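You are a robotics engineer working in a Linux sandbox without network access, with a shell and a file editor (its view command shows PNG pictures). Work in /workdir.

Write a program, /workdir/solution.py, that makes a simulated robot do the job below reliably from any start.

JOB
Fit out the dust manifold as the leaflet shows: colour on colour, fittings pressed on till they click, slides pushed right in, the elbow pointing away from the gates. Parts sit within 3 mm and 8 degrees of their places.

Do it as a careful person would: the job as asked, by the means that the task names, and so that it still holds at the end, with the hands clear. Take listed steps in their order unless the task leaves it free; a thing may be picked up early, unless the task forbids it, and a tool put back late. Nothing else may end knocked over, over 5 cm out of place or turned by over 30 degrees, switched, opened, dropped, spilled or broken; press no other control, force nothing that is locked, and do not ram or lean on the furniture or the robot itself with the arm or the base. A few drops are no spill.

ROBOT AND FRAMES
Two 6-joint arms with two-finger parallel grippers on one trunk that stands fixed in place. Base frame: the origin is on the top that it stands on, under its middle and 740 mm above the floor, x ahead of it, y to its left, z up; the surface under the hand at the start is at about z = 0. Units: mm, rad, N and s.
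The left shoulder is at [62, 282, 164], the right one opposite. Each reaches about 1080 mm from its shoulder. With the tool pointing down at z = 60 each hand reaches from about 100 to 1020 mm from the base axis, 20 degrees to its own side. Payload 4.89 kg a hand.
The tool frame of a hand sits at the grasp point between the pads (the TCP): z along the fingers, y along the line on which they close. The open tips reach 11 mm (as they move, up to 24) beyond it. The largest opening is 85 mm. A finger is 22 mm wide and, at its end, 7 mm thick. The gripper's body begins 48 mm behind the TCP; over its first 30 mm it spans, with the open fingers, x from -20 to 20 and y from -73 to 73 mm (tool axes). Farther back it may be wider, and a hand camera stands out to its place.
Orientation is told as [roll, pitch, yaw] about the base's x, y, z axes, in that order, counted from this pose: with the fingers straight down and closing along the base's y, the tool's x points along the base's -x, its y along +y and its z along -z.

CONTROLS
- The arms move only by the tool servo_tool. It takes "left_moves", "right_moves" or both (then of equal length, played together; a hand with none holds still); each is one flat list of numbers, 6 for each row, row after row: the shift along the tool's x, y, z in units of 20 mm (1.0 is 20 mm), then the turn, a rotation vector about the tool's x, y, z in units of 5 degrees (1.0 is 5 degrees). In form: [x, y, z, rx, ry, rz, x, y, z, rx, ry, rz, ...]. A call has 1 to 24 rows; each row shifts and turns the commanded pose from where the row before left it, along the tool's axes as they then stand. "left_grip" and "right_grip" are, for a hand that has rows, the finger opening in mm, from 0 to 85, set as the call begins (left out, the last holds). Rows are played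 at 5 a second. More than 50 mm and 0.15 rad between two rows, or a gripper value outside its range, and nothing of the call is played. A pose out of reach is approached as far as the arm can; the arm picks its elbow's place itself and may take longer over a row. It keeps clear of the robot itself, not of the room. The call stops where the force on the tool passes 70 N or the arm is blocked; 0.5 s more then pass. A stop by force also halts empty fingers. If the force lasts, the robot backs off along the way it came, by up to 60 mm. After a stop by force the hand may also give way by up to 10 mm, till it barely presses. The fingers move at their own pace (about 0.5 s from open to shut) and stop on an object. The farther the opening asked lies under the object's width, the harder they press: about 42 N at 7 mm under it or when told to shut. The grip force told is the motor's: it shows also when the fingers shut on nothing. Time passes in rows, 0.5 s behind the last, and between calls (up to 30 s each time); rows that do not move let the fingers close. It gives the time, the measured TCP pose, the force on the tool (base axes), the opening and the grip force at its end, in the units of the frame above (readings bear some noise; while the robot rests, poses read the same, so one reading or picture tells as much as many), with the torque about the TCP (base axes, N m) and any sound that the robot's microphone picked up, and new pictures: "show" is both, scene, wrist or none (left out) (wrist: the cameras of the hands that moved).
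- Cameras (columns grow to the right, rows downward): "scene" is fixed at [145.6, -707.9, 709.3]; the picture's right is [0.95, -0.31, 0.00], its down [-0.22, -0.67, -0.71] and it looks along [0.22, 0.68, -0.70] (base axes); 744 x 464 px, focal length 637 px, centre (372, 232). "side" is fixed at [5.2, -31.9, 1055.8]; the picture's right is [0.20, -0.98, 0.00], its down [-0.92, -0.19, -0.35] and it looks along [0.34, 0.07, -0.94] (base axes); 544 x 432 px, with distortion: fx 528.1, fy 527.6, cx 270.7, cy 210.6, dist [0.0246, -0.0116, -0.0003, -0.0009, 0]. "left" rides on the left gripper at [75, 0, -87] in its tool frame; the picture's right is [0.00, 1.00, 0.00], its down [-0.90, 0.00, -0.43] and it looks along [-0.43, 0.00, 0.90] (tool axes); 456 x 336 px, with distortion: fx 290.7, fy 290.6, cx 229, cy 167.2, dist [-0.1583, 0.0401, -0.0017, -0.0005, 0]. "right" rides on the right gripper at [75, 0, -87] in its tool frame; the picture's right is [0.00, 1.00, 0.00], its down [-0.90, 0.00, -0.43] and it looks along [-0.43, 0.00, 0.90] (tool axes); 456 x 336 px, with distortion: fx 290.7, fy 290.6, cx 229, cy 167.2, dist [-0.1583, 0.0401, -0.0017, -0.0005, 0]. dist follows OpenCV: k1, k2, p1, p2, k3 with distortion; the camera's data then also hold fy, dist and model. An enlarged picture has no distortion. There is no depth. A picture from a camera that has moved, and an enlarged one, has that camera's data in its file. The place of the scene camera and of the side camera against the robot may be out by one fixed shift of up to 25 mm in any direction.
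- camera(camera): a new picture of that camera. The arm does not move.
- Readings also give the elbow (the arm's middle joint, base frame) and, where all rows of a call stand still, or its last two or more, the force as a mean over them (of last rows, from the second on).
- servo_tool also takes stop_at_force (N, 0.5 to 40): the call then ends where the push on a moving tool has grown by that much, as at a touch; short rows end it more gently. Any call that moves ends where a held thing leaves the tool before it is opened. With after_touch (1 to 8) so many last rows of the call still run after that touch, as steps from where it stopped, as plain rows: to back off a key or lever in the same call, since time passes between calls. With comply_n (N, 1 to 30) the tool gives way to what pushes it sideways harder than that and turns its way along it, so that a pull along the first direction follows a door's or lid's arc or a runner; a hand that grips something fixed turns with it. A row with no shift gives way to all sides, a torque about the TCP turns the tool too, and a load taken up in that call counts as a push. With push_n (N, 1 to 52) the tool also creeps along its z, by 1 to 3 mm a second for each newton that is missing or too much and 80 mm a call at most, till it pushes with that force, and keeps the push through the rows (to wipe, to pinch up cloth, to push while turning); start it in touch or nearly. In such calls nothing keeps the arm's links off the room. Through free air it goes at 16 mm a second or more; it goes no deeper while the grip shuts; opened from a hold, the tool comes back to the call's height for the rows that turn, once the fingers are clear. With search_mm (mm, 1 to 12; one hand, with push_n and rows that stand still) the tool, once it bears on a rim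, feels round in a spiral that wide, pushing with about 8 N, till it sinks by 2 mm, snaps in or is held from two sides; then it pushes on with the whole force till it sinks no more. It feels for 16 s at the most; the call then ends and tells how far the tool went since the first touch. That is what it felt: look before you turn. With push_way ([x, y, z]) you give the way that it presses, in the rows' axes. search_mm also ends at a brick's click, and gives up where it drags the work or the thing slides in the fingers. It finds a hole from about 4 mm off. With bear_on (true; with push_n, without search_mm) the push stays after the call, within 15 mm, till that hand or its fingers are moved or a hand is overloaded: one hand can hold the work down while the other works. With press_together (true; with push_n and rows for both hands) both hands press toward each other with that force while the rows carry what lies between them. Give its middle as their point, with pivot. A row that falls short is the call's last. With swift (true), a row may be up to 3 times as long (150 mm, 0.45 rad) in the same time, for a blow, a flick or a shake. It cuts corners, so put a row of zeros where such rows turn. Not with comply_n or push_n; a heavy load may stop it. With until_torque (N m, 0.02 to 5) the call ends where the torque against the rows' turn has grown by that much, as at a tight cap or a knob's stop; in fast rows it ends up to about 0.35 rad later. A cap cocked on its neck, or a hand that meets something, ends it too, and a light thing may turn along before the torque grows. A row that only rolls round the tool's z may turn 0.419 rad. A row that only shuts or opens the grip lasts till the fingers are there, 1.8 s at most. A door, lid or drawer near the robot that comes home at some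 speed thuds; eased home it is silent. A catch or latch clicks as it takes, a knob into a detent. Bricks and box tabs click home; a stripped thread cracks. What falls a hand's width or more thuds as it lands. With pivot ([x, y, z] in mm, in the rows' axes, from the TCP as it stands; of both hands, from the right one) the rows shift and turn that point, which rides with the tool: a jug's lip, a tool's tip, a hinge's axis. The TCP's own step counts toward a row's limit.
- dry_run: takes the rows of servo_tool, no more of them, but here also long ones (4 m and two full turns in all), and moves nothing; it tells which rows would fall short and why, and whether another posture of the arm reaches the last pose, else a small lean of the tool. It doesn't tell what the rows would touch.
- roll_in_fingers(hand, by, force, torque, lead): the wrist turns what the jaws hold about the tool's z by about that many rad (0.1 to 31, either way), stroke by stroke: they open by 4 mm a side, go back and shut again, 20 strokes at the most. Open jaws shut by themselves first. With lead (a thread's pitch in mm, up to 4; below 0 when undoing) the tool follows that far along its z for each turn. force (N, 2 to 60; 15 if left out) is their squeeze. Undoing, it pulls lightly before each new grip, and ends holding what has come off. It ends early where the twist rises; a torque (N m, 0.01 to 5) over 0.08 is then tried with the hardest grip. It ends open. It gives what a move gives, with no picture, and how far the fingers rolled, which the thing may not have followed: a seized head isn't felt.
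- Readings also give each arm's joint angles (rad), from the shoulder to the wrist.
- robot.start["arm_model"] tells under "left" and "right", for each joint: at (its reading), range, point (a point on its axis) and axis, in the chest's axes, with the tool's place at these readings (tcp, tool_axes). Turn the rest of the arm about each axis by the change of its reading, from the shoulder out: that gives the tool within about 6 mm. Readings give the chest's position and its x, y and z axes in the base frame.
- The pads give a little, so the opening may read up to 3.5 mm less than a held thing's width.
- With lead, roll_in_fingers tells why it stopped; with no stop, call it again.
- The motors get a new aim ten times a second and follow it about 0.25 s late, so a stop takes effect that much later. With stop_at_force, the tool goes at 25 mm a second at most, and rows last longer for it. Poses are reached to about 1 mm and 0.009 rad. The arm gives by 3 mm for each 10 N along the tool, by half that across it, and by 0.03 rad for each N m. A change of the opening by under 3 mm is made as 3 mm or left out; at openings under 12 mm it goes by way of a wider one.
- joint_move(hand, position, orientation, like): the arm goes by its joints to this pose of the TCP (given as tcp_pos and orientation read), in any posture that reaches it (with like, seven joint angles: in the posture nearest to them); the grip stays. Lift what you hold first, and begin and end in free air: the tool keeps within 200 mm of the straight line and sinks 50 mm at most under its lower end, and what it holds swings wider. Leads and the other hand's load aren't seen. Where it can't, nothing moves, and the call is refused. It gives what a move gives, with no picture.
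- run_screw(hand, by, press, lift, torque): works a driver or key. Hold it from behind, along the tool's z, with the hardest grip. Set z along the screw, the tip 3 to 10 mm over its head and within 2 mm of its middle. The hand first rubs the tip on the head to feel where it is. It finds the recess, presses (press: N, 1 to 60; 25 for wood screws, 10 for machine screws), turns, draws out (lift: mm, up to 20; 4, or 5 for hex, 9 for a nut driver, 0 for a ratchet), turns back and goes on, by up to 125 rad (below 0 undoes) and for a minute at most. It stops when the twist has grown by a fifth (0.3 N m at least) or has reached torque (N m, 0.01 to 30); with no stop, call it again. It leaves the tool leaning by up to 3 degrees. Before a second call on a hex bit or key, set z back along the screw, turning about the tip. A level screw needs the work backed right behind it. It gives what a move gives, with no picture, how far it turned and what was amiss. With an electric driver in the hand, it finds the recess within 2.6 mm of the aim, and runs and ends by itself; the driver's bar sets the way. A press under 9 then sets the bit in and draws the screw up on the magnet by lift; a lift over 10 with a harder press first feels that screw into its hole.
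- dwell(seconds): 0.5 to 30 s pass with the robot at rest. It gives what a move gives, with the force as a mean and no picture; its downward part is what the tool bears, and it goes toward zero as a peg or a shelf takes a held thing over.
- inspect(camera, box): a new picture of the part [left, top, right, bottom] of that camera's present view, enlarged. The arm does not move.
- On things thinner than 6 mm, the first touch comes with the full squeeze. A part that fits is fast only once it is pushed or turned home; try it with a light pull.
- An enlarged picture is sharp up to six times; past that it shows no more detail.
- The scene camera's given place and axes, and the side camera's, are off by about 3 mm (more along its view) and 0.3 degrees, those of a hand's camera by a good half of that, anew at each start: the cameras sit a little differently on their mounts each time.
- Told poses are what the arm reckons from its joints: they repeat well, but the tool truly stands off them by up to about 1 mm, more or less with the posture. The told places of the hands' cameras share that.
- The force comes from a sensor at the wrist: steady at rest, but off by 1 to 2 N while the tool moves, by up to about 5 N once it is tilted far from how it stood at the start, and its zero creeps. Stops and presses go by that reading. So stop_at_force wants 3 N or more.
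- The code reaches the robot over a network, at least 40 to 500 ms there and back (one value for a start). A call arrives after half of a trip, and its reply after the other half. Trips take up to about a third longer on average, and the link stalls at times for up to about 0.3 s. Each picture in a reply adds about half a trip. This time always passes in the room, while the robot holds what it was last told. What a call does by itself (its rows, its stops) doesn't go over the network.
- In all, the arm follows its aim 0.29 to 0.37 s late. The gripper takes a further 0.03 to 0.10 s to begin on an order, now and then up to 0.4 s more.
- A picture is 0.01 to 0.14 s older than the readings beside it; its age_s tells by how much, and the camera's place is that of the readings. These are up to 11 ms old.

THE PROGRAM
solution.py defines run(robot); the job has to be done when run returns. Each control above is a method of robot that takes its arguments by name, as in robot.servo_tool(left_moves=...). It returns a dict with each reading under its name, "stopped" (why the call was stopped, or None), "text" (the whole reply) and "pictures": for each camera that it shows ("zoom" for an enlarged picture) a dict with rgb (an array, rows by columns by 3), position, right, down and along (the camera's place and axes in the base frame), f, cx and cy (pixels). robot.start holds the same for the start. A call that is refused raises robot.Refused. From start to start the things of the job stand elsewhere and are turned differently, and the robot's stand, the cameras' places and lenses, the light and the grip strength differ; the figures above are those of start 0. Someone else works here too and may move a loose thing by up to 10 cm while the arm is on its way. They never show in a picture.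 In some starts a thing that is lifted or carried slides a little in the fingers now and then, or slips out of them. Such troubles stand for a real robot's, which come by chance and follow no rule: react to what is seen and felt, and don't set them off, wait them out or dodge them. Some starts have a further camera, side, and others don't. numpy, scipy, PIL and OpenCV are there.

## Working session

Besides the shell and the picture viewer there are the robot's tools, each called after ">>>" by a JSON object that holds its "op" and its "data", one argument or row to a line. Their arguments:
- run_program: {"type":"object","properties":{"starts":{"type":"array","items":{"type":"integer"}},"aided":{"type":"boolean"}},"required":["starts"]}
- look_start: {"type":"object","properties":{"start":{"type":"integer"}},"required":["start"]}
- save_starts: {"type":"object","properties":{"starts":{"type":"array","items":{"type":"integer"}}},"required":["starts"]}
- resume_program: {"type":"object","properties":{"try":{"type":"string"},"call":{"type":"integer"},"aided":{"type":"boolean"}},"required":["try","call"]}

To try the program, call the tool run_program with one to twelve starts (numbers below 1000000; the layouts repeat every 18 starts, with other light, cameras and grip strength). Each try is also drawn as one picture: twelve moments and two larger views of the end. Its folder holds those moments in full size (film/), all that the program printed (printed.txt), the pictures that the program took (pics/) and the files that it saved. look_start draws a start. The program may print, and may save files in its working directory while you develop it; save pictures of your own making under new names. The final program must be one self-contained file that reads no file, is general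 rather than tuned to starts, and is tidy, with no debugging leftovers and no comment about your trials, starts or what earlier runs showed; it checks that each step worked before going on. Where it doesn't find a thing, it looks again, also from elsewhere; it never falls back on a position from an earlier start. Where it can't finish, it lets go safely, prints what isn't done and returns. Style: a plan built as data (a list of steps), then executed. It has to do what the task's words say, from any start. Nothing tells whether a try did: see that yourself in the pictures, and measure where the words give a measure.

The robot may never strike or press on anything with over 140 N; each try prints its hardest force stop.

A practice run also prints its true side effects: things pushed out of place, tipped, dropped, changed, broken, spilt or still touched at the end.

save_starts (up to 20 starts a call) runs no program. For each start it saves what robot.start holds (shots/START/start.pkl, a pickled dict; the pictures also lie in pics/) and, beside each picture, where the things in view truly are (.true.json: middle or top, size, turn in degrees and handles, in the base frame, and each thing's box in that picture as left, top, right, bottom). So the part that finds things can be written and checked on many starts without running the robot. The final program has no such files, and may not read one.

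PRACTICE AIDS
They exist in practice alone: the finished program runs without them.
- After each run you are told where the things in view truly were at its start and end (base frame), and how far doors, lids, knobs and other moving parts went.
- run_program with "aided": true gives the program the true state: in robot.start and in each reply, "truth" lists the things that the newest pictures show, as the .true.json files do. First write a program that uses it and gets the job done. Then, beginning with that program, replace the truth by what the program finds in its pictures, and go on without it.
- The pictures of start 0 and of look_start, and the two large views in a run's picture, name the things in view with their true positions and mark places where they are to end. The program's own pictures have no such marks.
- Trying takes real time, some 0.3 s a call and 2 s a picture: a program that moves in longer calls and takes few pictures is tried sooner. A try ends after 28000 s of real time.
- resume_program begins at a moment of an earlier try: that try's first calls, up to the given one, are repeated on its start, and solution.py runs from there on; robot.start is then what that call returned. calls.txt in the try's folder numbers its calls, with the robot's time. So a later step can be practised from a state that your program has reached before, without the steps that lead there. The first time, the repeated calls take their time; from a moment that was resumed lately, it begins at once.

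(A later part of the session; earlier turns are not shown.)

```bash
cd /workdir && cat src/30_picture.py src/40_search.py src/50_arm.py
```

```text
# ======================================================================================
# Pictures, and fitting shapes to their edges
# ======================================================================================

class Picture:
    """A picture without distortion. camera is its pose: x to the right, y down, z along the view."""

    def __init__(self, shot):
        self.f, self.centre = float(shot["f"]), np.array([shot["cx"], shot["cy"]]) - 0.5
        rgb = np.asarray(shot["rgb"])
        if np.any(shot.get("dist", 0)):
            lens, plain = (np.array([[self.f, 0, self.centre[0]], [0, fy, self.centre[1]], [0, 0, 1]])
                           for fy in (shot["fy"], self.f))
            rgb = cv2.undistort(rgb, lens, np.asarray(shot["dist"], float), None, plain)
        axes = np.column_stack([shot["right"], shot["down"], shot["along"]])
        self.camera = pose(Rotation.from_matrix(axes).as_matrix(), shot["position"])
        self.eye = self.camera[:3, 3]
        self.rgb, self.size = rgb.astype(np.float32), np.array(rgb.shape[1::-1])
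        self.robot = np.full(rgb.shape[:2], np.inf, np.float32)   # depth of the robot, where it shows
        self.screen = self.robot                                  # the same with other things added
        self.smoothed = {}

    def project(self, points):
        """Pixels and depths of points."""
        p = (np.asarray(points, float) - self.eye) @ self.camera[:3, :3]
        depth = np.maximum(p[..., 2], 1.0)
        return self.centre + self.f * p[..., :2] / depth[..., None], depth

    def rays(self, pixels):
        """The lines of sight through pixels, for a depth of 1."""
        xy = (np.asarray(pixels, float) - self.centre) / self.f
        return np.concatenate([xy, np.ones_like(xy[..., :1])], -1) @ self.camera[:3, :3].T

    def at_height(self, pixels, z):
        """The points of the level z that show at these pixels."""
        rays = self.rays(pixels)
        return self.eye + rays * ((z - self.eye[2]) / np.minimum(rays[..., 2:], -0.05))

    def smooth(self, sigma):
        sigma = max(0.7, round(sigma * 2) / 2)
        if sigma not in self.smoothed:
            self.smoothed[sigma] = cv2.GaussianBlur(self.rgb, (0, 0), sigma)
        return self.smoothed[sigma]

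    def mark_robot(self, centres, radii):
        pixels, depths = self.project(centres)
        for k in np.argsort(radii - depths):
            if depths[k] > 1.3 * radii[k] and np.abs(pixels[k]).max() < 5000:
                size = self.f * (radii[k] + 1) * np.linalg.norm(centres[k] - self.eye) / depths[k] ** 2
                cv2.circle(self.robot, np.int32(pixels[k]), int(size + 1), float(depths[k] - radii[k]), -1)

    def screen_with(self, things):
        """Let these things hide what lies behind them, by marching along the lines of sight."""
        rays = self.rays(np.moveaxis(np.mgrid[1.5:self.size[1]:4, 1.5:self.size[0]:4][::-1], 0, -1))
        lengths, nearest = np.linalg.norm(rays, axis=-1), np.full(rays.shape[:2], np.inf, np.float32)
        for thing in things:
            near = np.linalg.norm(np.cross(rays, thing.middle - self.eye), axis=-1) < (thing.kind.radius + 3) * lengths
            depths, gaps = np.zeros(near.sum()), 0
            for _ in range(14):
                depths += gaps / lengths[near]
                gaps = np.minimum(thing.distance(self.eye + depths[:, None] * rays[near]) - 1, 500)
            nearest[near] = np.minimum(nearest[near], np.where(gaps < 1.5, depths + 5, np.inf))
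        self.screen = np.minimum(self.robot, cv2.resize(nearest, tuple(self.size), interpolation=cv2.INTER_NEAREST))

    def shows(self, points):
        """Which points lie in the picture, and not behind its screen."""
        pixels, depths = self.project(points)
        inside = np.all((pixels >= 3) & (pixels < self.size - 3), axis=-1)
        u, v = np.moveaxis(np.where(inside[..., None], pixels, 0).astype(int), -1, 0)
        return inside & (depths < self.screen[v, u])

    def outline(self, shape, T, every=1):
        """Points and tangents, in the shape's frame, of its edges that show in the picture."""
        eye = apply(inverse(T), self.eye)
        points, tangents = shape.edge_points(eye)[::every], shape.edges[::every, 3:6]
        shown = self.shows(apply(T, points))
        shown[shown] = shape.shows(points[shown], eye)
        return points[shown], tangents[shown]

    def match(self, T, outline, reach):
        """Look for an edge within reach (mm) to both sides of each outline point.

        Gives the points, the normals across edge and line of sight, how far along these the
        edge lies, and its strength from 0 to 1.
        """
        points, tangents = apply(T, outline[0]), outline[1] @ T[:3, :3].T
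        normals = np.cross(unit(points - self.eye), tangents)
        keep = np.linalg.norm(normals, axis=1) > 0.25
        points, tangents, normals = points[keep], tangents[keep], unit(normals[keep])
        if not len(points):
            return points, normals, np.zeros(0), np.zeros(0)
        pixels, depths = self.project(points)
        along = unit(self.project(points + tangents)[0] - pixels)
        across = along[:, ::-1] * [-1, 1]
        scale = np.sum((self.project(points + normals)[0] - pixels) * across, 1)
        per_mm = self.f / np.median(depths)
        step = max(0.6, reach * per_mm / 9)
        count = int(np.ceil(reach * per_mm / step)) + 2
        ladder = np.arange(-count, count + 1) * step
        line = pixels[:, None] + across[:, None] * ladder[:, None]
        aside = along[:, None] * max(1.0, 0.6 * per_mm)
        profile = sum(sample(self.smooth(step * 0.9), line + k * aside) for k in (-1, 0, 1)) / 3
        slope = np.linalg.norm(profile[:, 2:] - profile[:, :-2], axis=2) / (profile.mean((1, 2))[:, None] + 30)
        left, middle, right = slope[:, :-2], slope[:, 1:-1], slope[:, 2:]
        bulge = np.maximum(2 * middle - left - right, 1e-6)
        offsets = (ladder[2:-2] + step * 0.5 * (right - left) / bulge) / scale[:, None]
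        strengths = np.where((middle >= left) & (middle > right), middle ** 2 / (middle ** 2 + 0.07 ** 2), 0)
        best = np.argmax(strengths * middle ** 0.25 * np.exp(-1.5 * np.minimum(np.abs(offsets) / reach, 5) ** 2), 1)
        pick = np.arange(len(points)), best
        return points, normals, np.where(strengths[pick] > 0, offsets[pick], 0), strengths[pick]


def sample(image, pixels):
    pixels = pixels.astype(np.float32)
    return cv2.remap(image, pixels[..., 0], pixels[..., 1], cv2.INTER_LINEAR, borderMode=cv2.BORDER_REPLICATE)


FREE = np.eye(6)
LEVEL, ON_TABLE = FREE[:, [0, 1, 2, 5]], FREE[:, [0, 1, 5]]
COARSE, FINE = (6, 4, 3, 2), (2, 1.4, 1, 0.7, 0.7)


def fit(picture, shape, T, reaches=COARSE + FINE, freedom=FREE, every=1):
    """Move pose T till the shape's outline lies on the picture's edges.

    The columns of freedom are the allowed motions (shift, then turn, in the base frame's axes).
    """
    damping = freedom.T @ np.diag([1, 1, 1, 600, 600, 600]) @ freedom * 0.02
    for reach in reaches:
        outline = picture.outline(shape, T, every)
        for _ in range(2):
            points, normals, offsets, strengths = picture.match(T, outline, reach)
            if len(points) < 12:
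                return T
            middle = points.mean(0)
            J = np.hstack([normals, np.cross(points - middle, normals)]) @ freedom
            move = np.zeros(J.shape[1])
            for width in (1.0, 0.5, 0.3):
                weights = strengths / (1 + ((offsets - J @ move) / (width * reach)) ** 2) ** 2
                move = np.linalg.solve(J.T @ (J * weights[:, None]) + damping * reach ** 2, J.T @ (weights * offsets))
            move = freedom @ move
            T = shift(move[:3]) @ about(middle, pose(twist(move[3:]))) @ T
    return T


def agreement(picture, shape, T, tolerance=0.5):
    """The share of the shape's outline that lies on edges, with weight on its worst direction."""
    tolerance = max(tolerance, 1.1 * np.linalg.norm(T[:3, 3] - picture.eye) / picture.f)
    _, normals, offsets, strengths = picture.match(T, picture.outline(shape, T), 2 * tolerance)
    hits, flat = strengths * np.exp(-(offsets / tolerance) ** 2), normals @ picture.camera[:3, :2]
    shares = np.linalg.eigvals(np.linalg.solve(flat.T @ flat + 3 * np.eye(2), flat.T @ (flat * hits[:, None]))).real
    return 0.75 * shares.min() + 0.25 * shares.max()


# ======================================================================================
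# Searching a picture for a thing
# ======================================================================================

def colour_shares(rgb):
    """How much each pixel is of each colour, from 0 to 1."""
    r, g, b = np.moveaxis(np.log(rgb + 4), -1, 0)
    warm, green = r - b, g - (r + b) / 2
    shares = {"red": np.clip(-green / 0.15 - 0.7, 0, 1) * (warm > 0.3),
              "yellow": np.clip(green / 0.15 - 1.5, 0, 1),
              "blue": np.clip(-warm / 0.25 - 1.3, 0, 1)}
    shares["any"] = np.ones_like(r)
    shares["grey"] = np.clip(1 - sum(shares[colour] for colour in COLOURS), 0, 1) * np.clip((0.75 - warm) / 0.3, 0, 1)
    return shares


BINS = 8   # of edge directions


def edge_maps(picture, grid, pitch, colour):
    """The picture laid on a level grid: one map for each edge direction, and one of the colour."""
    pixels, depths = picture.project(grid)
    image = sample(picture.smooth(0.7 * pitch * picture.f / np.median(depths)), pixels)
    seen = picture.shows(grid)
    seen &= np.isinf(cv2.remap(picture.screen, *np.moveaxis(np.float32(pixels), -1, 0), cv2.INTER_NEAREST))
    scale = 8 * (cv2.blur(image.mean(2), (7, 7)) + 30)[..., None]
    dx, dy = (cv2.Sobel(image, cv2.CV_32F, *order) / scale for order in ((1, 0), (0, 1)))
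    double = np.sum((dx + 1j * dy) ** 2, 2)
    strength = np.abs(double) / (np.abs(double) + 0.035 ** 2) * cv2.erode(np.uint8(seen), np.ones((3, 3)))
    maps = []
    for k in range(BINS):
        facing = np.cos(np.angle(double) - 2 * np.pi * k / BINS)
        along = np.float32(strength * np.maximum(-facing, 0) ** 2)
        maps.append(cv2.GaussianBlur(cv2.dilate(along, np.ones((3, 3))), (0, 0), 1.0))
    maps = np.where(seen, np.maximum(maps - 0.4 * np.mean(maps, 0), 0), 0.12)
    return np.uint8(255 * maps[:, ::2, ::2]), np.float32(colour_shares(image)[colour] * seen)[::2, ::2]


def orientations(kind, tilt, count):
    """Rotations with the z axis up to tilt from the vertical; count sets how close they lie."""
    axes = [Z] + [axis for axis in directions(count) if angle_between(axis, Z) < tilt]
    spins = np.array([turn(Z, angle)[:3, :3] for angle in kind.spins])
    return np.concatenate([swing(Z, axis)[:3, :3] @ spins for axis in axes])


def search(picture, thing, rotations, around, reach, count=1, distinct=None):
    """The best matches of the thing's outline within reach of a point, as (score, pose)."""
    kind, side = thing.kind, 16
    small = kind.radius < 100
    pitch = 1.0 if small else 2.5
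    heights = 6 * small - np.min(rotations[:, 2] @ (kind.points - kind.middle).T, 1)
    level, tiles = np.median(heights), int(np.ceil(reach / (side * pitch)))
    border = int(0.8 * kind.radius / pitch)
    steps = (np.arange(2 * (tiles * side + 2 * border)) - tiles * side - 2 * border) * pitch
    grid = np.stack(np.broadcast_arrays(around[0] + steps, around[1] + steps[:, None], level), -1)
    maps, colour = edge_maps(picture, grid, pitch, thing.colour)
    colour = np.minimum(cv2.GaussianBlur(colour, (0, 0), 0.2 * kind.radius / pitch) / 0.5, 1)
    windows = np.lib.stride_tricks.sliding_window_view(maps, (side, side), (1, 2))
    found = []
    for row, column in itertools.product(border + side * np.arange(tiles), repeat=2):
        tint = colour[row:row + side, column:column + side]
        if tint.max() < 0.5:
            continue
        middles = grid[2 * row + side, 2 * column + side] + (heights - level)[:, None] * Z
        views = np.argmax(np.einsum("ni,nij->nj", picture.eye - middles, rotations) @ VIEWS.T, 1)
        local = np.array([kind.template(view) for view in views])
        points = (local[..., :3] - kind.middle) @ rotations.transpose(0, 2, 1) + middles[:, None] - picture.eye
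        ends = points + local[..., 3:] @ rotations.transpose(0, 2, 1)
        points, ends = (picture.eye[:2] + p[..., :2] * (level - picture.eye[2]) / np.minimum(p[..., 2:], -20)
                        for p in (points, ends))
        bins = np.round(np.arctan2(*(ends - points).T[::-1]).T / np.pi * BINS).astype(int) % BINS
        cells = np.round((points - grid[0, 0, :2]) / (2 * pitch) - side / 2).astype(int)
        cells = np.clip(cells, 0, windows.shape[1] - 1)
        scores = windows[bins, cells[..., 1], cells[..., 0]].sum(1, dtype=np.uint16) * (tint / 255 / local.shape[1])
        scores = scores.reshape(len(rotations), -1)
        for k in np.argsort(-scores.max(1))[:60]:
            v, u = divmod(scores[k].argmax(), side)
            middle = middles[k] + 2 * pitch * np.array([u - side / 2, v - side / 2, 0])
            found.append((scores[k].max(), pose(rotations[k], middle) @ shift(-kind.middle)))
    best = []
    for score, T in sorted(found, key=lambda match: -match[0]):
        if len(best) < count and all(distinct(T, other) for _, other in best):
            best.append((score, T))
    return best


def recognise(picture, thing, around):
    """The pose near a point that explains the picture best, as (score, pose)."""
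    kind, reach = thing.kind, 16

    def score(T, tolerance):
        points = apply(T, kind.points)
        lowest, in_sight = points[:, 2].min(), min(1, picture.shows(points).mean() / 0.75)
        unlikely = 0.02 * max(0, -3 - lowest, lowest - (20 if kind is SLIDE else 12))
        unlikely += 0 if kind is ELBOW else np.interp(tilt_of(T), [0, 15, 26, 40], [0, 0.045, 0.045, 0.1])
        return in_sight * agreement(picture, kind.shape, T, tolerance) - unlikely

    rotations = orientations(kind, 181, 120) if thing.tumbled else orientations(kind, 26, 300)
    matches = search(picture, thing, rotations, around, reach, 12, lambda A, B: kind.difference(A, B) > 5)
    matches += search(picture, thing, orientations(kind, 0, 1), around, reach)
    poses = [fit(picture, kind.shape, T, (3, 2), LEVEL, every=2) for _, T in matches]
    poses = [fit(picture, kind.shape, T, (2.5, 1.8, 1.2), every=2) for T in poses]
    poses = [fit(picture, kind.shape, T, FINE[1:]) for T in sorted(poses, key=lambda T: -score(T, 0.7))[:4]]
    return max(((score(T, 0.5), T) for T in poses), key=lambda match: match[0], default=(0, None))


def search_leaflet(picture):
    """The pose by the wall in which the sheet is most plainly paler than what lies around it: (score, pose)."""
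    paleness = np.log(picture.smooth(1)[..., 2] + 4)
    edges = LEAFLET.shape.edges[::3]
    outward = np.cross(edges[:, 3:6], LEAFLET_FACE[:3, 2])
    places = np.array([shift(x, y, 0) for x in range(400, 600, 5) for y in range(-220, 180, 8)])
    poses = np.concatenate([places @ turn(Z, yaw) for yaw in LEAFLET.spins])
    inner, outer = (placed(poses, edges[:, :3] + side * outward) for side in (-6, 6))
    contrast = sample(paleness, picture.project(inner)[0]) - sample(paleness, picture.project(outer)[0])
    scores = np.mean(np.clip(contrast / 0.2, -1, 1) * (picture.shows(inner) & picture.shows(outer)), 1)
    return scores.max(), fit(picture, LEAFLET.shape, poses[scores.argmax()], (5, 4, 3, 2), ON_TABLE)


def lettering(picture, T):
    """How strongly letters show on the front face of a gate in pose T; None if that face is not in sight."""
    x, z = np.meshgrid(np.arange(-19, 19.1, 0.5), np.arange(4, 9.1))
    band = apply(T, np.stack([x, np.full_like(x, -28), z], -1))
    if -T[:3, 1] @ unit(picture.eye - band.mean((0, 1))) < 0.22 or picture.shows(band).mean() < 0.95:
        return None
    rows = np.log(sample(picture.smooth(1), picture.project(band)[0]) + 10)
    ripple = np.linalg.norm(cv2.GaussianBlur(rows, (5, 3), 0) - cv2.GaussianBlur(rows, (17, 3), 0), axis=2)
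    return np.median(ripple[:, 8:-8].mean(0))


def colour_share(picture, points, colour):
    """How much of a colour shows at these points."""
    points = points[picture.shows(points)]
    if not len(points):
        return 0.0
    return colour_shares(sample(picture.smooth(1), picture.project(points[None])[0]))[colour].mean()


def spigot_colours(picture, T):
    """The colours of the front row of spigots of a base in pose T, or None if they are not plain to see."""
    a = np.radians(np.arange(0, 360, 10))
    rim = np.stack([16.4 * np.cos(a), FRONT_ROW + 16.4 * np.sin(a), np.full_like(a, BASE_TOP + 12)], 1)
    shares = [{colour: colour_share(picture, apply(T, rim + x * X), colour) for colour in COLOURS} for x in SPIGOT_X]
    order = max(itertools.permutations(COLOURS), key=lambda order: sum(map(dict.get, shares, order)))
    return order if np.median(list(map(dict.get, shares, order))) > 0.3 else None


# ======================================================================================
# The robot's body: kinematics, and balls that stand for its links
# ======================================================================================

def spin(axis, angles):
    """Rotation matrices about one of the three axes, one for each angle (rad)."""
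    i, j = (axis + 1) % 3, (axis + 2) % 3
    R = np.tile(np.eye(3), (len(angles), 1, 1))
    R[:, i, i] = R[:, j, j] = np.cos(angles)
    R[:, j, i] = np.sin(angles)
    R[:, i, j] = -R[:, j, i]
    return R


class Arm:
    """One arm. The right one is the left one's mirror image, so both are worked out as a left one."""

    # base, shoulder, upper arm, elbow, forearm, and the three links of the wrist
    RADII = np.array([66, 62, 52, 58, 42, 44, 44, 42])
    BALLS = (3, 4, 9, 4, 10, 5, 4, 4)

    def __init__(self, model, chest):
        kept = [0, 1, 3, 4, 5, 6]
        points, axes = np.array(model["point"])[kept] + chest, np.array(model["axis"])[kept]
        self.mirror = np.array([1, np.sign(points[0, 1]), 1])
        self.origin = points[0] * self.mirror
        self.upper, self.fore = (np.linalg.norm(np.cross(points[k + 1] - points[k], axes[1])) for k in (1, 2))
        self.offset = abs((points[4] - points[0]) @ axes[1])
        self.wrist = abs((points[5] - points[4]) @ axes[4])
        self.tool = abs((np.array(model["tcp"]) + chest - points[4]) @ axes[5])
        self.low, self.high = np.array(model["range"])[kept].T + [[0.11], [-0.11]]
        self.low[2], self.low[4], self.high[4] = 0.4, 0.35, np.pi - 0.35   # off the singular postures

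    def chain(self, Q):
        """Tool poses (n, 4, 4) and the ends of the links' axes (n, 8, 2, 3) for joint angles (n, 6)."""
        Q = np.atleast_2d(Q)
        pan = spin(2, -Q[:, 0])
        side = -pan[:, :, 1]
        upper, fore = ((pan @ spin(1, a))[:, :, 2] for a in (Q[:, 1], Q[:, 1] + Q[:, 2]))
        bent = pan @ spin(1, Q[:, 1] + Q[:, 2] - Q[:, 3])
        R = bent @ spin(0, Q[:, 4] - np.pi / 2) @ spin(2, Q[:, 5]) @ TOOL_DOWN[:3, :3]
        shoulder = np.tile(self.origin, (len(Q), 1))
        elbow = shoulder + self.upper * upper
        first = elbow + self.fore * fore
        second = first + self.offset * side
        third = second + self.wrist * bent[:, :, 0]
        links = np.array([(shoulder * [1, 1, 0], shoulder + 15 * Z),
                          (shoulder + 38 * side, shoulder + 158 * side),
                          (shoulder + 138 * side, elbow + 138 * side),
                          (elbow + 20 * side, elbow + 150 * side),
                          (elbow + 7 * side, first + 7 * side),
                          (first - 13 * side, second),
                          (second - 12 * bent[:, :, 0], third + 10 * bent[:, :, 0]),
                          (third - 20 * R[:, :, 2], third + 80 * R[:, :, 2])])
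        T = np.tile(HERE, (len(Q), 1, 1))
        T[:, :3, :3] = R * np.outer(self.mirror, self.mirror)
        T[:, :3, 3] = (third + self.tool * R[:, :, 2]) * self.mirror
        return T, links.transpose(2, 0, 1, 3) * self.mirror

    def solve(self, T):
        """Joint angles (n, 6) for tool poses; rows of nan where the arm does not get there."""
        T = np.reshape(T, (-1, 4, 4))
        R = T[:, :3, :3] * np.outer(self.mirror, self.mirror)
        w = T[:, :3, 3] * self.mirror - self.tool * R[:, :, 2] - self.origin
        radius = np.hypot(w[:, 0], w[:, 1])
        pan = np.arctan2(w[:, 1], w[:, 0]) + np.arcsin(np.minimum(self.offset / radius, 1))
        N = spin(2, -pan) @ R @ TOOL_DOWN[:3, :3]
        bent, lean = np.arctan2(N[:, 0, 2], N[:, 2, 2]), -np.arcsin(np.clip(N[:, 1, 2], -1, 1))
        rest = spin(0, -lean) @ spin(1, -bent) @ N
        out = w[:, 0] * np.cos(pan) + w[:, 1] * np.sin(pan) - self.wrist * np.cos(bent)
        up = w[:, 2] + self.wrist * np.sin(bent)
        cosine = (out ** 2 + up ** 2 - self.upper ** 2 - self.fore ** 2) / (2 * self.upper * self.fore)
        elbow = np.arccos(np.clip(cosine, -1, 1))
        lift = np.arctan2(out, up) - np.arctan2(self.fore * np.sin(elbow), self.upper + self.fore * np.cos(elbow))
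        Q = np.stack([-pan, lift, elbow, lift + elbow - bent, lean + np.pi / 2,
                      np.arctan2(rest[:, 1, 0], rest[:, 0, 0])], 1)
        Q[np.any((Q < self.low) | (Q > self.high), 1) | (radius < self.offset + 25)] = np.nan
        return Q

    def link_balls(self, links):
        """Centres (n, k, 3) and radii (k) of balls along the links, and the link that each is on."""
        link = np.repeat(np.arange(8), self.BALLS)
        share = np.concatenate([np.linspace(0, 1, n) for n in self.BALLS])[:, None]
        return links[:, link, 0] * (1 - share) + links[:, link, 1] * share, self.RADII[link], link


def placed(T, balls):
    """Centres (n, k, 3) of balls given in a frame, for n poses of that frame."""
    return balls[:, :3] @ T[:, :3, :3].transpose(0, 2, 1) + T[:, None, :3, 3]
```

```bash
cd /workdir && cat src/60_world.py src/70_hand.py
```

```text
# ======================================================================================
# What is known of the room, and ways through it
# ======================================================================================

class Trouble(Exception):
    """Something did not go as planned."""


@dataclass(eq=False)
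class Thing:
    name: str
    kind: Kind
    colour: str
    tumbled: bool = False     # whether it may lie any way up
    pose: np.ndarray = None   # None while its place is not known
    host: "Thing" = None      # what it is fitted to
    seat: np.ndarray = None   # its pose in the host's frame
    last_seen: np.ndarray = None
    front_known: bool = False

    @property
    def middle(self):
        return apply(self.pose, self.kind.middle)

    def lose(self):
        self.last_seen, self.pose, self.front_known, self.tumbled = self.middle, None, False, True

    def distance(self, points):
        return self.kind.shape.distance(apply(inverse(self.pose), points), filled=True)


def furniture_distance(points):
    """Distance to the workplace's bounds: the wall, the shelf, its brackets, the robot's middle post."""
    brackets = np.maximum(box_distance(points, (405, -325, 480), (900, 235, 900)),
                          (points - (405, 0, 598)) @ unit([-0.44, 0, -1]))
    return np.minimum.reduce([630 - points[..., 0], brackets,
                              box_distance(points, (348, -345, 600), (900, 265, 900)),
                              rod_distance(points, (0, 0, 0), (0, 0, 60), 50),
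                              box_distance(points, (-100, -30, 95), (66, 30, 130)),
                              rod_distance(points, (0, 0, 130), (-140, 0, 800), 20)])


def unseen_leaflet_distance(points):
    """Distance to all the room that the leaflet may take up, as long as it has not been found."""
    return np.maximum(box_distance(points, (420, -360, -50), (900, 320, 265)),
                      (points - 420 * X) @ unit([-np.sqrt(3), 0, 1]))


JOINT_LEVERS = np.array([600, 500, 400, 330, 330, 330])   # mm of way that a radian counts for
FREE_AIR = 15                                             # clearance for fast moves


class World:
    def __init__(self, robot, things):
        self.robot, self.things = robot, {thing.name: thing for thing in things}
        self.left, self.right = self.hands = [Hand(self, side) for side in ("left", "right")]
        self.left.other, self.right.other = self.right, self.left
        self.random = np.random.default_rng(0)
        self.spigot_colours = None
        self.heard = ""          # the sounds since this was last cleared
        self.failed_grips = []   # tool poses at which the fingers got no hold

    def call(self, control, **arguments):
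        try:
            reply = getattr(self.robot, control)(**arguments)
        except self.robot.Refused as refusal:
            raise Trouble(f"{control} was refused: {refusal}") from None
        self.heard += " ".join(line for line in reply["text"].splitlines() if line.startswith("heard"))
        for hand in self.hands:
            hand.read(reply)
        return reply

    def known(self, without=()):
        return [thing for thing in self.things.values() if thing.pose is not None and thing not in without]

    def relocate(self, thing, T):
        """Note a new pose; what is fitted to the thing goes along."""
        thing.pose = T
        for part in self.things.values():
            if part.host is thing:
                self.relocate(part, None if T is None else T @ part.seat)

    def things_distance(self, points, without=(), within=100):
        """Distance to the table and to the things on it; exact only up to within."""
        nearest = points[..., 2].copy()
        for thing in self.known(without):
            near = np.sum((points - thing.middle) ** 2, -1) < (thing.kind.radius + within) ** 2
            if near.any():
                nearest[near] = np.minimum(nearest[near], thing.distance(points[near]))
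        if self.things["leaflet"].pose is None and self.things["leaflet"] not in without:
            nearest = np.minimum(nearest, unseen_leaflet_distance(points))
        return nearest

    def clearance(self, hand, Q, gap, held=None, others=None, other_gap=None, without=()):
        """The room to spare (mm) in each posture Q, with one row for each posture of the other arm.

        held is the load's kind and its pose in the tool frame.
        """
        arm, gripper = hand.arm, gripper_balls(gap)
        T, links = arm.chain(Q)
        if held:
            gripper = np.vstack([gripper, np.pad(apply(held[1], held[0].points), ((0, 0), (0, 1)))])
        tool = placed(T, gripper)
        centres, radii, link = arm.link_balls(links)
        centres, radii = np.concatenate([centres, tool], 1), np.concatenate([radii, gripper[:, 3]])
        link = np.concatenate([link, np.full(len(gripper), 8)])
        allowance = np.where(link < 8, 12, np.where(radii > 15, 4, 0))
        moving = link > 1
        spare = [self.things_distance(centres[:, moving], (hand.load, *without)) - (radii + allowance)[moving],
                 furniture_distance(centres[:, moving]) - radii[moving] - 10]
        for own, first, margin in ((0, 5, 32), (1, 5, 30), (2, 5, 30), (4, 8, 22), (5, 8, 0)):
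            ends = links[:, own, :, None]
            spare.append(rod_distance(centres[:, link >= first], ends[:, 0], ends[:, 1], arm.RADII[own])
                         - radii[link >= first] - margin)
        alone = np.min([part.min(1) for part in spare], 0)
        rows = []
        for posture in [hand.other.joints] if others is None else others:
            T_other, links_other = hand.other.arm.chain(posture)
            spare = [rod_distance(centres, *ends, radius) - 22 for ends, radius in zip(links_other[0], arm.RADII)]
            spare = np.minimum.reduce(spare)
            balls = gripper_balls(other_gap or hand.other.gap)
            near = np.linalg.norm(centres - apply(T_other[0], -50 * Z), axis=-1) < 200
            apart_by = cdist(centres[near], placed(T_other, balls)[0]) - balls[:, 3]
            spare[near] = np.minimum(spare[near], apart_by.min(1) - 2)
            rows.append(np.minimum(alone, (spare - radii).min(1)))
        return np.array(rows)

    def route(self, hand, goal):
        """Postures that lead to the goal posture, by straight lines in joint space."""
        def clearance(Q):
            return self.clearance(hand, Q, hand.gap, hand.held)[0]

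        ends = np.array([hand.joints, goal])
        at_ends = clearance(ends)

        def is_clear(a, b):
            Q = np.linspace(a, b, int(np.linalg.norm((b - a) * JOINT_LEVERS) / 14) + 2)
            leaving = at_ends - 2 + 0.08 * cdist(Q * JOINT_LEVERS, ends * JOINT_LEVERS)
            return np.all(clearance(Q) >= np.minimum(leaving.min(1), FREE_AIR))

        if is_clear(*ends):
            return list(ends)
        T = hand.arm.chain(ends)[0]
        raised = hand.arm.solve([shift(0, 0, up) @ end for end in T for up in (30, 70, 120, 180)])
        share = self.random.uniform(-0.1, 1.1, (600, 1))
        scatter = self.random.normal(size=(600, 6)) * self.random.uniform(0.1, 0.6, (600, 1))
        nodes = np.vstack([raised, ends[0] + share * (ends[1] - ends[0]) + scatter])
        nodes = nodes[np.all((nodes > hand.arm.low) & (nodes < hand.arm.high), 1)]
        nodes = np.vstack([ends, nodes[clearance(nodes) > FREE_AIR + 10][:70]])
        lengths = cdist(nodes * JOINT_LEVERS, nodes * JOINT_LEVERS) + 60
        checked = {}
        while len(checked) < 500:
            before = dijkstra(lengths, indices=1, return_predecessors=True)[1]
            if before[0] < 0:
                break
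            path = [0]
            while path[-1] != 1:
                path.append(before[path[-1]])
            for edge in zip(path, path[1:]):
                if edge not in checked:
                    checked[edge] = is_clear(*nodes[list(edge)])
                if not checked[edge]:
                    lengths[edge] = lengths[edge[::-1]] = np.inf
                    break
            else:
                return list(nodes[path])
        raise Trouble(f"no free way for the {hand.side} arm")


# ======================================================================================
# A hand: its moves and its camera
# ======================================================================================

@dataclass(order=True)
class Option:
    """One of several ways that a hand could take, with the posture that the other arm needs for it."""
    cost: float
    index: int
    hand: "Hand" = field(compare=False)
    poses: np.ndarray = field(compare=False)
    rest: np.ndarray = field(compare=False)


class Hand:
    def __init__(self, world, side):
        start = world.robot.start
        self.world, self.side, self.other = world, side, None
        self.arm = Arm(start["arm_model"][side], np.asarray(start["chest position"]))
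        self.load, self.grip, self.idle_force = None, None, np.zeros(3)
        self.read(start)
        self.lens = start["pictures"][side]
        self.camera = inverse(self.pose) @ Picture(self.lens).camera
        folded = self.arm.solve(shift((self.arm.origin * [1, 1, 0] + [370, -134, 260]) * self.arm.mirror) @ TOOL_DOWN)[0]
        self.rests = [np.r_[-np.radians(pan), folded[1:]] for pan in (55, 100, 145)]

    def read(self, reply):
        if f"{self.side}_tcp_pos" in reply:
            R = Rotation.from_euler("xyz", reply[f"{self.side}_orientation"]).as_matrix()
            self.pose = pose(R, reply[f"{self.side}_tcp_pos"]) @ TOOL_DOWN
            self.joints = np.delete(reply[f"{self.side}_joint angles"], 2)
            self.gap, self.force = reply[f"{self.side}_finger_gap"], np.array(reply[f"{self.side}_wrist_force"])
        if self.load:
            self.load.pose = self.pose @ inverse(self.grip.pose)

    @property
    def has_dropped(self):
        return self.load is not None and self.gap < self.grip.width - 12

    @property
    def held(self):
        return self.load and (self.load.kind, inverse(self.grip.pose))

    def play(self, poses, gap=None, **manner):
        """Go through these tool poses, one in each row. Gives the last reply."""
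        steps = [inverse(a) @ b for a, b in zip([self.pose, *poses], poses)]
        rows = [np.r_[step[:3, 3] / 20, np.degrees(rotvec_of(step)) / 5] for step in steps]
        if gap is not None:
            manner[f"{self.side}_grip"] = float(gap)
        for first in range(0, len(rows), 24):
            moves = {f"{self.side}_moves": np.round(rows[first:first + 24], 5).ravel().tolist()}
            reply = self.world.call("servo_tool", **moves, **manner)
            if self.has_dropped:
                raise Trouble(f"the {self.load.name} slipped out of the fingers")
            if reply["stopped"]:
                break
        return reply

    def follow(self, poses, gap=None):
        """Play poses in free air, and make sure of the arrival."""
        reply = self.play(poses, gap)
        if reply["stopped"] or apart(self.pose, poses[-1])[0] > 6:
            raise Trouble(f"the {self.side} hand did not arrive: {reply['stopped'] or 'it fell short'}")
        self.idle_force = np.clip(self.force, -3, 3)

    def line(self, T, step=40):
        distance, angle = apart(self.pose, T)
        count = int(max(distance / step, angle / 7)) + 1
        return [between(self.pose, T, k / count) for k in range(1, count + 1)]

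    def travel(self, posture, gap=None):
        if gap is not None and abs(gap - self.gap) > 2:
            self.set_gap(gap)
        corners = self.world.route(self, posture)
        poses = []
        for a, b in zip(corners, corners[1:]):
            T = self.arm.chain(np.linspace(a, b, 41))[0]
            fastest = np.max([apart(*pair) for pair in zip(T, T[1:])], 0) * 40
            count = int(max(fastest[0] / 46, fastest[1] / 7.8, np.abs(b - a).max() / 0.2)) + 1
            poses += list(self.arm.chain(np.linspace(a, b, count + 1)[1:])[0])
        self.follow(poses)

    def set_gap(self, gap):
        self.play([self.pose], gap)

    def push(self, way, force, rows=5, **manner):
        """Creep along a direction till the push, over the force felt in free air, is so strong."""
        force = np.clip(force - self.idle_force @ way, 1, 50)
        self.play([self.pose] * rows, push_n=float(force), push_way=(way @ self.pose[:3, :3]).tolist(), **manner)

    def let_go(self):
        """Open the fingers and draw them back."""
        opening, self.load = self.grip.opening, None
        self.set_gap(opening)
        self.follow(self.line(approach(self.pose)[0], 20))

    def options(self, ways, gap, held=None, extra=0.0, without=(), rests=None, least=1.5):
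        """The ways (n, k, 4, 4: k tool poses each) that the arm can take, the cheapest first."""
        ways, rests = np.asarray(ways), self.other.rests if rests is None else rests
        Q = self.arm.solve(ways).reshape(len(ways), -1, 6)
        reached = np.flatnonzero(np.all(np.abs(Q - Q[:, :1]) < 1, (1, 2)))
        if not len(reached):
            return []
        Q = Q[reached]
        room = self.world.clearance(self, Q.reshape(-1, 6), gap, held, rests, without=without)
        room = room.reshape(len(rests), len(Q), -1).min(2)
        costs = (np.linalg.norm((Q[:, 0] - self.joints) * JOINT_LEVERS, axis=1)
                 + 0.5 * np.linalg.norm((np.array(rests) - self.other.joints) * JOINT_LEVERS, axis=1)[:, None]
                 + np.broadcast_to(extra, len(ways))[reached] + 12 * np.maximum(12 - room, 0) ** 2)
        costs[room < least] = np.inf
        return sorted(Option(costs[r, k], index, self, ways[index], rests[r])
                      for k, (index, r) in enumerate(zip(reached, costs.argmin(0))) if np.isfinite(costs[r, k]))

    def begin(self, option, gap=None):
        """Get the other arm out of the way, and go to the first pose of the way."""
        if np.abs(self.other.joints - option.rest).max() > 0.05:
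            self.other.travel(option.rest)
        self.travel(self.arm.solve(option.poses[0])[0], gap)

    def body(self, posture=None):
        """Centres and radii of the balls of the whole arm."""
        T, links = self.arm.chain(self.joints if posture is None else posture)
        centres, radii, _ = self.arm.link_balls(links)
        gripper = gripper_balls(self.gap)
        tool = placed(T if posture is not None else self.pose[None], gripper)
        return np.vstack([centres[0], tool[0]]), np.concatenate([radii, gripper[:, 3]])

    def look(self, subject=None, point=None, radius=None):
        """A picture of a thing: the whole view, or an enlarged one that reaches so far around a point."""
        if point is None:
            shot = self.world.call("camera", camera=self.side)["pictures"][self.side]
        else:
            lens, seen = self.lens, apply(inverse(self.pose @ self.camera), point)
            matrix = np.array([[lens["f"], 0, lens["cx"]], [0, lens.get("fy", lens["f"]), lens["cy"]], [0, 0, 1.0]])
            pixel = cv2.projectPoints(seen[None], np.zeros(3), np.zeros(3), matrix,
                                      np.array(lens.get("dist", np.zeros(5)), float))[0].ravel()
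            size = np.array(lens["rgb"].shape[1::-1])
            half = size / 2 * np.clip(2 * lens["f"] * radius / max(seen[2], 1) / size[1], 1 / 6, 0.98)
            middle = np.clip(pixel, half, size - half)
            box = np.round(np.r_[middle - half, middle + half]).astype(int).tolist()
            shot = self.world.call("inspect", camera=self.side, box=box)["pictures"]["zoom"]
        picture = Picture(shot)
        picture.mark_robot(*map(np.concatenate, zip(self.body(), self.other.body())))
        picture.screen_with(self.world.known((subject,)))
        return picture

    def viewpoints(self, point, distance):
        """Tool poses from which the camera has the point in the part of its view above the fingers."""
        sight = apply(self.camera, distance * unit([0, -0.13, 1]))
        return np.array([shift(point) @ turn(Z, yaw) @ turn(Y, pitch) @ turn(X, roll) @ TOOL_DOWN @ shift(-sight)
                         for yaw in range(0, 360, 20) for pitch in (-30, -15, 0, 15) for roll in (-20, 0, 20)])


def take_view(world, point, distance, wish=None, subject=None):
    """Bring a hand's camera to where it sees the point, and give that hand.

    wish(directions from the point to the eye) gives a further cost for each viewpoint.
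    """
    options = []
    for hand in world.hands:
        if not hand.load:
            poses = np.concatenate([hand.viewpoints(point, share * distance) for share in (1, 0.8)])
            eyes = (poses @ hand.camera)[:, :3, 3]
            extra = 4 * (distance - np.linalg.norm(eyes - point, axis=1)) + (wish(unit(eyes - point)) if wish else 0)
            options += hand.options(poses[:, None], hand.gap, extra=extra, least=FREE_AIR)
    for option in sorted(options):
        hand = option.hand
        eye = (option.poses[0] @ hand.camera)[:3, 3]
        sight = point + np.linspace(0.2, 0.8, 12)[:, None] * (eye - point)
        own, other = hand.body(hand.arm.solve(option.poses[0])), hand.other.body(option.rest)
        links = sum(Arm.BALLS[:5])
        centres, radii = np.vstack([own[0][:links], other[0]]), np.concatenate([own[1][:links], other[1]])
        if (min((cdist(sight, centres) - radii).min(), furniture_distance(sight).min()) > 20
                and world.things_distance(sight, (subject,)).min() > 10):
            hand.begin(option)
            return hand
    raise Trouble("no hand gets a view of the place")
```

```bash
cd /workdir && cat src/75_find.py src/80_fetch.py
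```

```text
# ======================================================================================
# Finding things
# ======================================================================================

# Places to look at, the likelier ones first; together their views cover the table.
SPOTS = [(300, 0), (330, -330), (330, 280), (120, 250), (450, -400), (170, -280),
         (450, 330), (0, 180), (300, 520), (300, -560), (0, -180)]
SURE = 0.47   # least agreement of a pose with an enlarged picture


def find_leaflet(world):
    """Find the leaflet: the hands must keep off it, and its drawings must not be taken for parts."""
    leaflet = world.things["leaflet"]
    for side in (0, 0.35, -0.35, 0.6, -0.6):
        wanted = unit([-0.6, side, 0.8])
        hand = take_view(world, np.array([540, -20, 90]), 400, lambda eyes: 8000 * (1 - eyes @ wanted), leaflet)
        score, T = search_leaflet(hand.look())
        if score > 0.42 - 0.15 * abs(side):
            leaflet.pose = T
            return
    raise Trouble("could not find the leaflet")


def find_missing(world):
    """Look till the places of all things are known: first where one was last seen, then all over."""
    def missing():
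        return [thing for thing in world.things.values() if thing.pose is None and not thing.host]

    for sweep in range(3):
        spots = [thing.last_seen[:2] for thing in missing() if thing.last_seen is not None]
        side = unit([np.cos(2.2 * sweep), np.sin(2.2 * sweep), 2]) if sweep else Z
        for spot in spots + SPOTS:
            if not missing():
                return
            try:
                hand = take_view(world, np.array([*spot, 20.0]), 380 - 50 * sweep, lambda eyes: 4000 * (1 - eyes @ side))
            except Trouble:
                continue
            identify(world, hand, missing())
        for thing in missing():
            thing.tumbled = True
    if missing():
        raise Trouble("could not find the " + ", ".join(thing.name for thing in missing()))


def identify(world, hand, wanted):
    """Search the hand's view for the base and, once that is known, for the wanted parts."""
    wide, base = hand.look(), world.things["base"]
    centre = wide.at_height(wide.size * [0.5, 0.45], 20)
    if base.pose is None:
        find_base(world, wide, centre)
    checked = []
    for part in wanted:
        if part.pose is not None or base.pose is None:
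            continue
        kind = part.kind
        wide.screen_with(world.known())
        rotations = orientations(kind, 181, 30) if part.tumbled else orientations(kind, 25 * (kind is CUFF), 100)
        for score, T in search(wide, part, rotations, centre, 290, 4,
                               lambda A, B: np.linalg.norm(apply(A - B, kind.middle)) > 30):
            middle = apply(T, kind.middle)
            if part.pose is None and score > 0.3 and all(np.linalg.norm(middle - other) > 20 for other in checked):
                checked.append(middle)
                check_part(world, hand.look(None, middle, 62), part.colour, middle)


def find_base(world, picture, around):
    base = world.things["base"]
    for _, T in search(picture, base, orientations(BASE, 0, 1), around, 290, 4, lambda A, B: BASE.difference(A, B) > 15):
        T = fit(picture, BASE.shape, T, (10, 7, 5, 3, 2), ON_TABLE)
        colours = world.spigot_colours or spigot_colours(picture, T)
        if colours and agreement(picture, BASE.shape, T, 2) > SURE:
            world.spigot_colours = colours
            world.relocate(base, T)
            return


def check_part(world, picture, colour, point):
    """Tell which part of that colour lies at the point, if any, and note its pose."""
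    alike = [thing for thing in world.things.values() if thing.colour == colour]
    rivals = {thing.kind: thing for thing in sorted(alike, key=lambda thing: (thing.pose is None, thing.tumbled))}
    score, T, part = max(((*recognise(picture, thing, point), thing) for thing in rivals.values()),
                         key=lambda match: match[0])
    if score > SURE and part.pose is None and not part.host:
        part.pose, part.tumbled = T, part.kind is ELBOW or tilt_of(T) > 26
        if part.kind is GATE:
            read_front(world, part, picture)


def refit(picture, thing, freedom=FREE):
    """The pose of a thing that lies about where it is thought to be, as (agreement, pose)."""
    shape, best = thing.kind.shape, (0, thing.pose)
    axes = picture.camera[:3, :3].T
    nudges = [HERE] + [shift(way * 7 * axis) for axis in axes[:2] for way in (-1, 1)]
    if freedom is FREE:
        nudges += [about(thing.middle, turn(axis, way * 14)) for axis in axes for way in (-1, 1)]
    for nudge in nudges:
        T = fit(picture, shape, nudge @ thing.pose, (4, 3) + FINE + (0.5,), freedom)
        best = max(best, (agreement(picture, shape, T), T), key=lambda match: match[0])
        if best[0] > 0.65:
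            break
    return best[0], thing.kind.aligned(best[1], thing.pose)


def read_front(world, gate, picture):
    """Turn the gate's frame to its lettered face if that shows. Gives the normals of the blank faces."""
    blank = []
    for T in gate.pose @ GATE.turns:
        face = apply(T, (0, -28, 6.5))
        sight = face + np.linspace(0.05, 0.4, 15)[:, None] * (picture.eye - face)
        ripple = lettering(picture, T)
        if ripple is not None and world.things_distance(sight, (gate,)).min() > 1:
            if ripple > 0.07:
                gate.pose, gate.front_known = T, True
            elif ripple < 0.035:
                blank.append(-T[:3, 1])
    return blank


def look_again(world, hand, part):
    """Measure a part that lies on the table anew. Gives the picture, or None if the part has gone."""
    picture = hand.look(part, part.middle, part.kind.radius + 16)
    anew = recognise(picture, part, part.middle)
    score, T = max(anew, refit(picture, part), key=lambda match: match[0])
    if score < SURE:
        part.lose()
        return None
    part.front_known &= part.kind.difference(T, part.pose) < 8
    part.pose = part.kind.aligned(T, part.pose)
    return picture


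def find_front(world, gate):
    """Look at the gate's sides till the one with the slot is known."""
    blank = []
    for attempt in range(6):
        unseen = [T for T in gate.pose @ GATE.turns if all(-T[:3, 1] @ normal < 0.7 for normal in blank)]
        if len(unseen) == 1 and not gate.front_known:
            gate.pose, gate.front_known = unseen[0], True
        if gate.front_known:
            return
        normals = np.array([-T[:3, 1] for T in unseen or gate.pose @ GATE.turns])
        weights = world.random.uniform(0.8, 1.2, len(normals)) ** attempt
        hand = take_view(world, gate.middle, 260, lambda eyes: -1500 * np.clip(eyes @ normals.T / 0.1 - 2.7, 0, 1) @ weights, gate)
        picture = look_again(world, hand, gate)
        if not picture:
            raise Trouble(f"the {gate.name} is not where it was")
        blank += read_front(world, gate, picture)
    raise Trouble(f"could not see the slot of the {gate.name}")


# ======================================================================================
# Picking a part up, and passing it from hand to hand
# ======================================================================================

def approach(T):
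    """Tool poses from where the hand waits and looks to a grip in pose T."""
    return [T @ shift(0, 0, -back) for back in (65, 40, 20, 0)]


def awkwardness(kind, grip):
    """The cost of a grip that leans, or that turns a slide's blade away from the camera."""
    return 25 * grip.pitch + 900 * (kind is SLIDE and grip.pose[1, 0] < 0)


def can_push(grip):
    """Whether a grip comes from above, and lies close enough to the part's axis to push it home."""
    return tilt_of(grip.pose @ TOOL_DOWN) < 42 and np.hypot(*apply(grip.pose, 16 * Z)[:2]) < 24


def choose_grasp(world, step, parts):
    """How to pick up one of the parts, as (option, part, grip); best so that no hand-over is needed."""
    choices = []
    for part, hand, width in itertools.product(parts, world.hands, {grip.width for grip in step.kind.grips}):
        some = [grip for grip in step.kind.grips if grip.width == width]
        ways = [approach(part.pose @ grip.pose) + [shift(0, 0, 70) @ part.pose @ grip.pose] for grip in some]
        extra = [25 * tilt_of(way[0] @ TOOL_DOWN) + 3000 * sum(max(apart(way[3], T)) < 25 for T in world.failed_grips)
                 for way in ways]
        choices += [(option, part, some[option.index]) for option in hand.options(ways, some[0].opening, extra=extra)]
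    for option, part, grip in sorted(choices, key=lambda choice: choice[0].cost + awkwardness(step.kind, choice[2])):
        if fitting_options(world, option.hand, step, grip, least=3):
            return option, part, grip
    for option, part, grip in sorted(choices, key=lambda choice: choice[0].cost):
        if plan_meeting(world, option.hand, step, grip):
            return option, part, grip
    raise Trouble(f"no grip on the {parts[0].name} leads to its place")


def fetch(world, step):
    """Pick up a part for the step. Gives the hand that holds it."""
    parts = [thing for thing in world.known() if step.takes(thing) and not thing.host]
    if step.kind is GATE:
        find_front(world, parts[0])
    option, part, grip = choose_grasp(world, step, parts)
    for _ in range(3):
        hand = option.hand
        hand.begin(option, grip.opening)
        if not look_again(world, hand, part) or (step.kind is GATE and not part.front_known):
            raise Trouble(f"the {part.name} is not where it was")
        option, part, grip = choose_grasp(world, step, [part])
        if option.hand is hand and np.max(apart(hand.pose, option.poses[0])) < 20:
            take_hold(hand, part, part.pose, grip)
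            hand.follow(hand.line(shift(0, 0, 70) @ hand.pose, 20))
            return hand
    raise Trouble(f"could not settle on a grip for the {part.name}")


def take_hold(hand, part, T, grip):
    """Move in gently on a part in pose T, and grip it."""
    *_, near, _, goal = approach(T @ grip.pose)
    hand.follow(hand.line(near, 20), grip.opening)
    if hand.play(hand.line(goal, 10), stop_at_force=7)["stopped"]:
        if apart(hand.pose, goal)[0] > 8:
            hand.world.failed_grips.append(goal)
            raise Trouble(f"the fingers met something beside the {part.name}")
        hand.play([hand.pose @ shift(0, 0, -1.5)])
    hand.set_gap(0)
    if not -7 < hand.gap - grip.width < 3:
        hand.world.failed_grips.append(goal)
        hand.set_gap(grip.opening)
        raise Trouble(f"the fingers did not close on the {part.name}")
    T = shift(-hand.pose[:3, 1] * (hand.pose[:3, 1] @ (goal[:3, 3] - hand.pose[:3, 3]))) @ T
    hand.load, hand.grip = part, Grip(inverse(T) @ hand.pose, hand.gap, grip.pitch)


def measure_load(hand):
    """Find how the load sits in the fingers now."""
    part = hand.load
    score, T = refit(hand.look(part, part.middle, part.kind.radius + 8), part)
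    if score < SURE:
        raise Trouble(f"cannot make out the {part.name} in the fingers")
    hand.grip.pose, part.pose = inverse(T) @ hand.pose, T


MEETING_POSES = np.array([pose(R, point) for point in ((270, 0, 230), (340, 0, 260))
                          for R in Rotation.random(1500, 0).as_matrix()])


def plan_meeting(world, giver, step, held):
    """Where the other hand can take the part over so that it can fit it: (part's pose, grip) or None."""
    taker, choices = giver.other, []
    theirs = np.vstack([gripper_balls(held.width), gripper_balls(held.opening)])
    for grip in step.kind.grips:
        ours = gripper_balls(grip.opening)
        centres = placed(np.array(approach(grip.pose)), ours)
        room = (cdist(centres.reshape(-1, 3), apply(held.pose, theirs[:, :3])) - theirs[:, 3]).min(1)
        room = np.min(room.reshape(len(centres), -1) - ours[:, 3])
        room = min(room, np.min(step.kind.shape.distance(centres, filled=True) - ours[:, 3]))
        if room > 3 and can_push(grip):
            choices.append((awkwardness(step.kind, grip) - 150 * min(room, 7), grip))
    for _, grip in sorted(choices, key=lambda choice: choice[0])[:12]:
        if not fitting_options(world, taker, step, grip, least=3):
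            continue
        hands = (giver, held), (taker, grip)
        Q = [hand.arm.solve(MEETING_POSES[:, None] @ approach(own.pose)).reshape(-1, 4, 6) for hand, own in hands]
        costs = sum(np.linalg.norm((q - hand.rests[0]) * JOINT_LEVERS, axis=2).max(1) for q, (hand, _) in zip(Q, hands))
        for k in np.argsort(costs)[:min(40, np.isfinite(costs).sum())]:
            rooms = [world.clearance(hand, Q[n][k], own.opening, others=[Q[1 - n][k, -1]], other_gap=hands[1 - n][1].width,
                                     without=(giver.load,))[0] for n, (hand, own) in enumerate(hands)]
            if all(room[0] > FREE_AIR and room.min() > 1 for room in rooms):
                return MEETING_POSES[k], grip
    return None


def hand_over(world, giver, step):
    """Pass the load to the other hand, in a grip with which that can fit it."""
    taker, part = giver.other, giver.load
    meeting = plan_meeting(world, giver, step, giver.grip)
    options = meeting and giver.options([[meeting[0] @ giver.grip.pose]], giver.gap, giver.held)
    if not options:
        raise Trouble(f"no way to pass the {part.name} on")
    grip = meeting[1]
    giver.begin(options[0])
    measure_load(giver)
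    taker.travel(taker.arm.solve(approach(part.pose @ grip.pose)[0])[0], grip.opening)
    score, T = refit(taker.look(part, part.middle, part.kind.radius + 16), part)
    if score < SURE:
        raise Trouble(f"cannot make out the {part.name} in the other hand")
    take_hold(taker, part, T, grip)
    giver.let_go()
    return taker


def put_down(world, hand):
    """Set the load down gently on a free spot of the table."""
    part, grip = hand.load, hand.grip
    level = grip.pose if can_push(grip) else TOOL_DOWN
    level = shift(0, 0, 22 - apply(level @ inverse(grip.pose), part.kind.points)[:, 2].min()) @ level
    spots = [shift(x, y, 0) @ turn(Z, yaw) @ level
             for x in range(220, 480, 60) for y in range(-480, 500, 60) for yaw in range(0, 360, 60)]
    ways = [[shift(0, 0, up) @ T for up in (90, 40, 0)] for T in spots]
    options = hand.options(ways, grip.opening, hand.held, least=FREE_AIR)
    if not options:
        raise Trouble(f"no free spot for the {part.name}")
    hand.begin(options[0])
    hand.follow(hand.line(options[0].poses[1], 20))
    hand.play(hand.line(shift(0, 0, -30) @ options[0].poses[2], 4), stop_at_force=4)
    hand.let_go()
    part.lose()
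```

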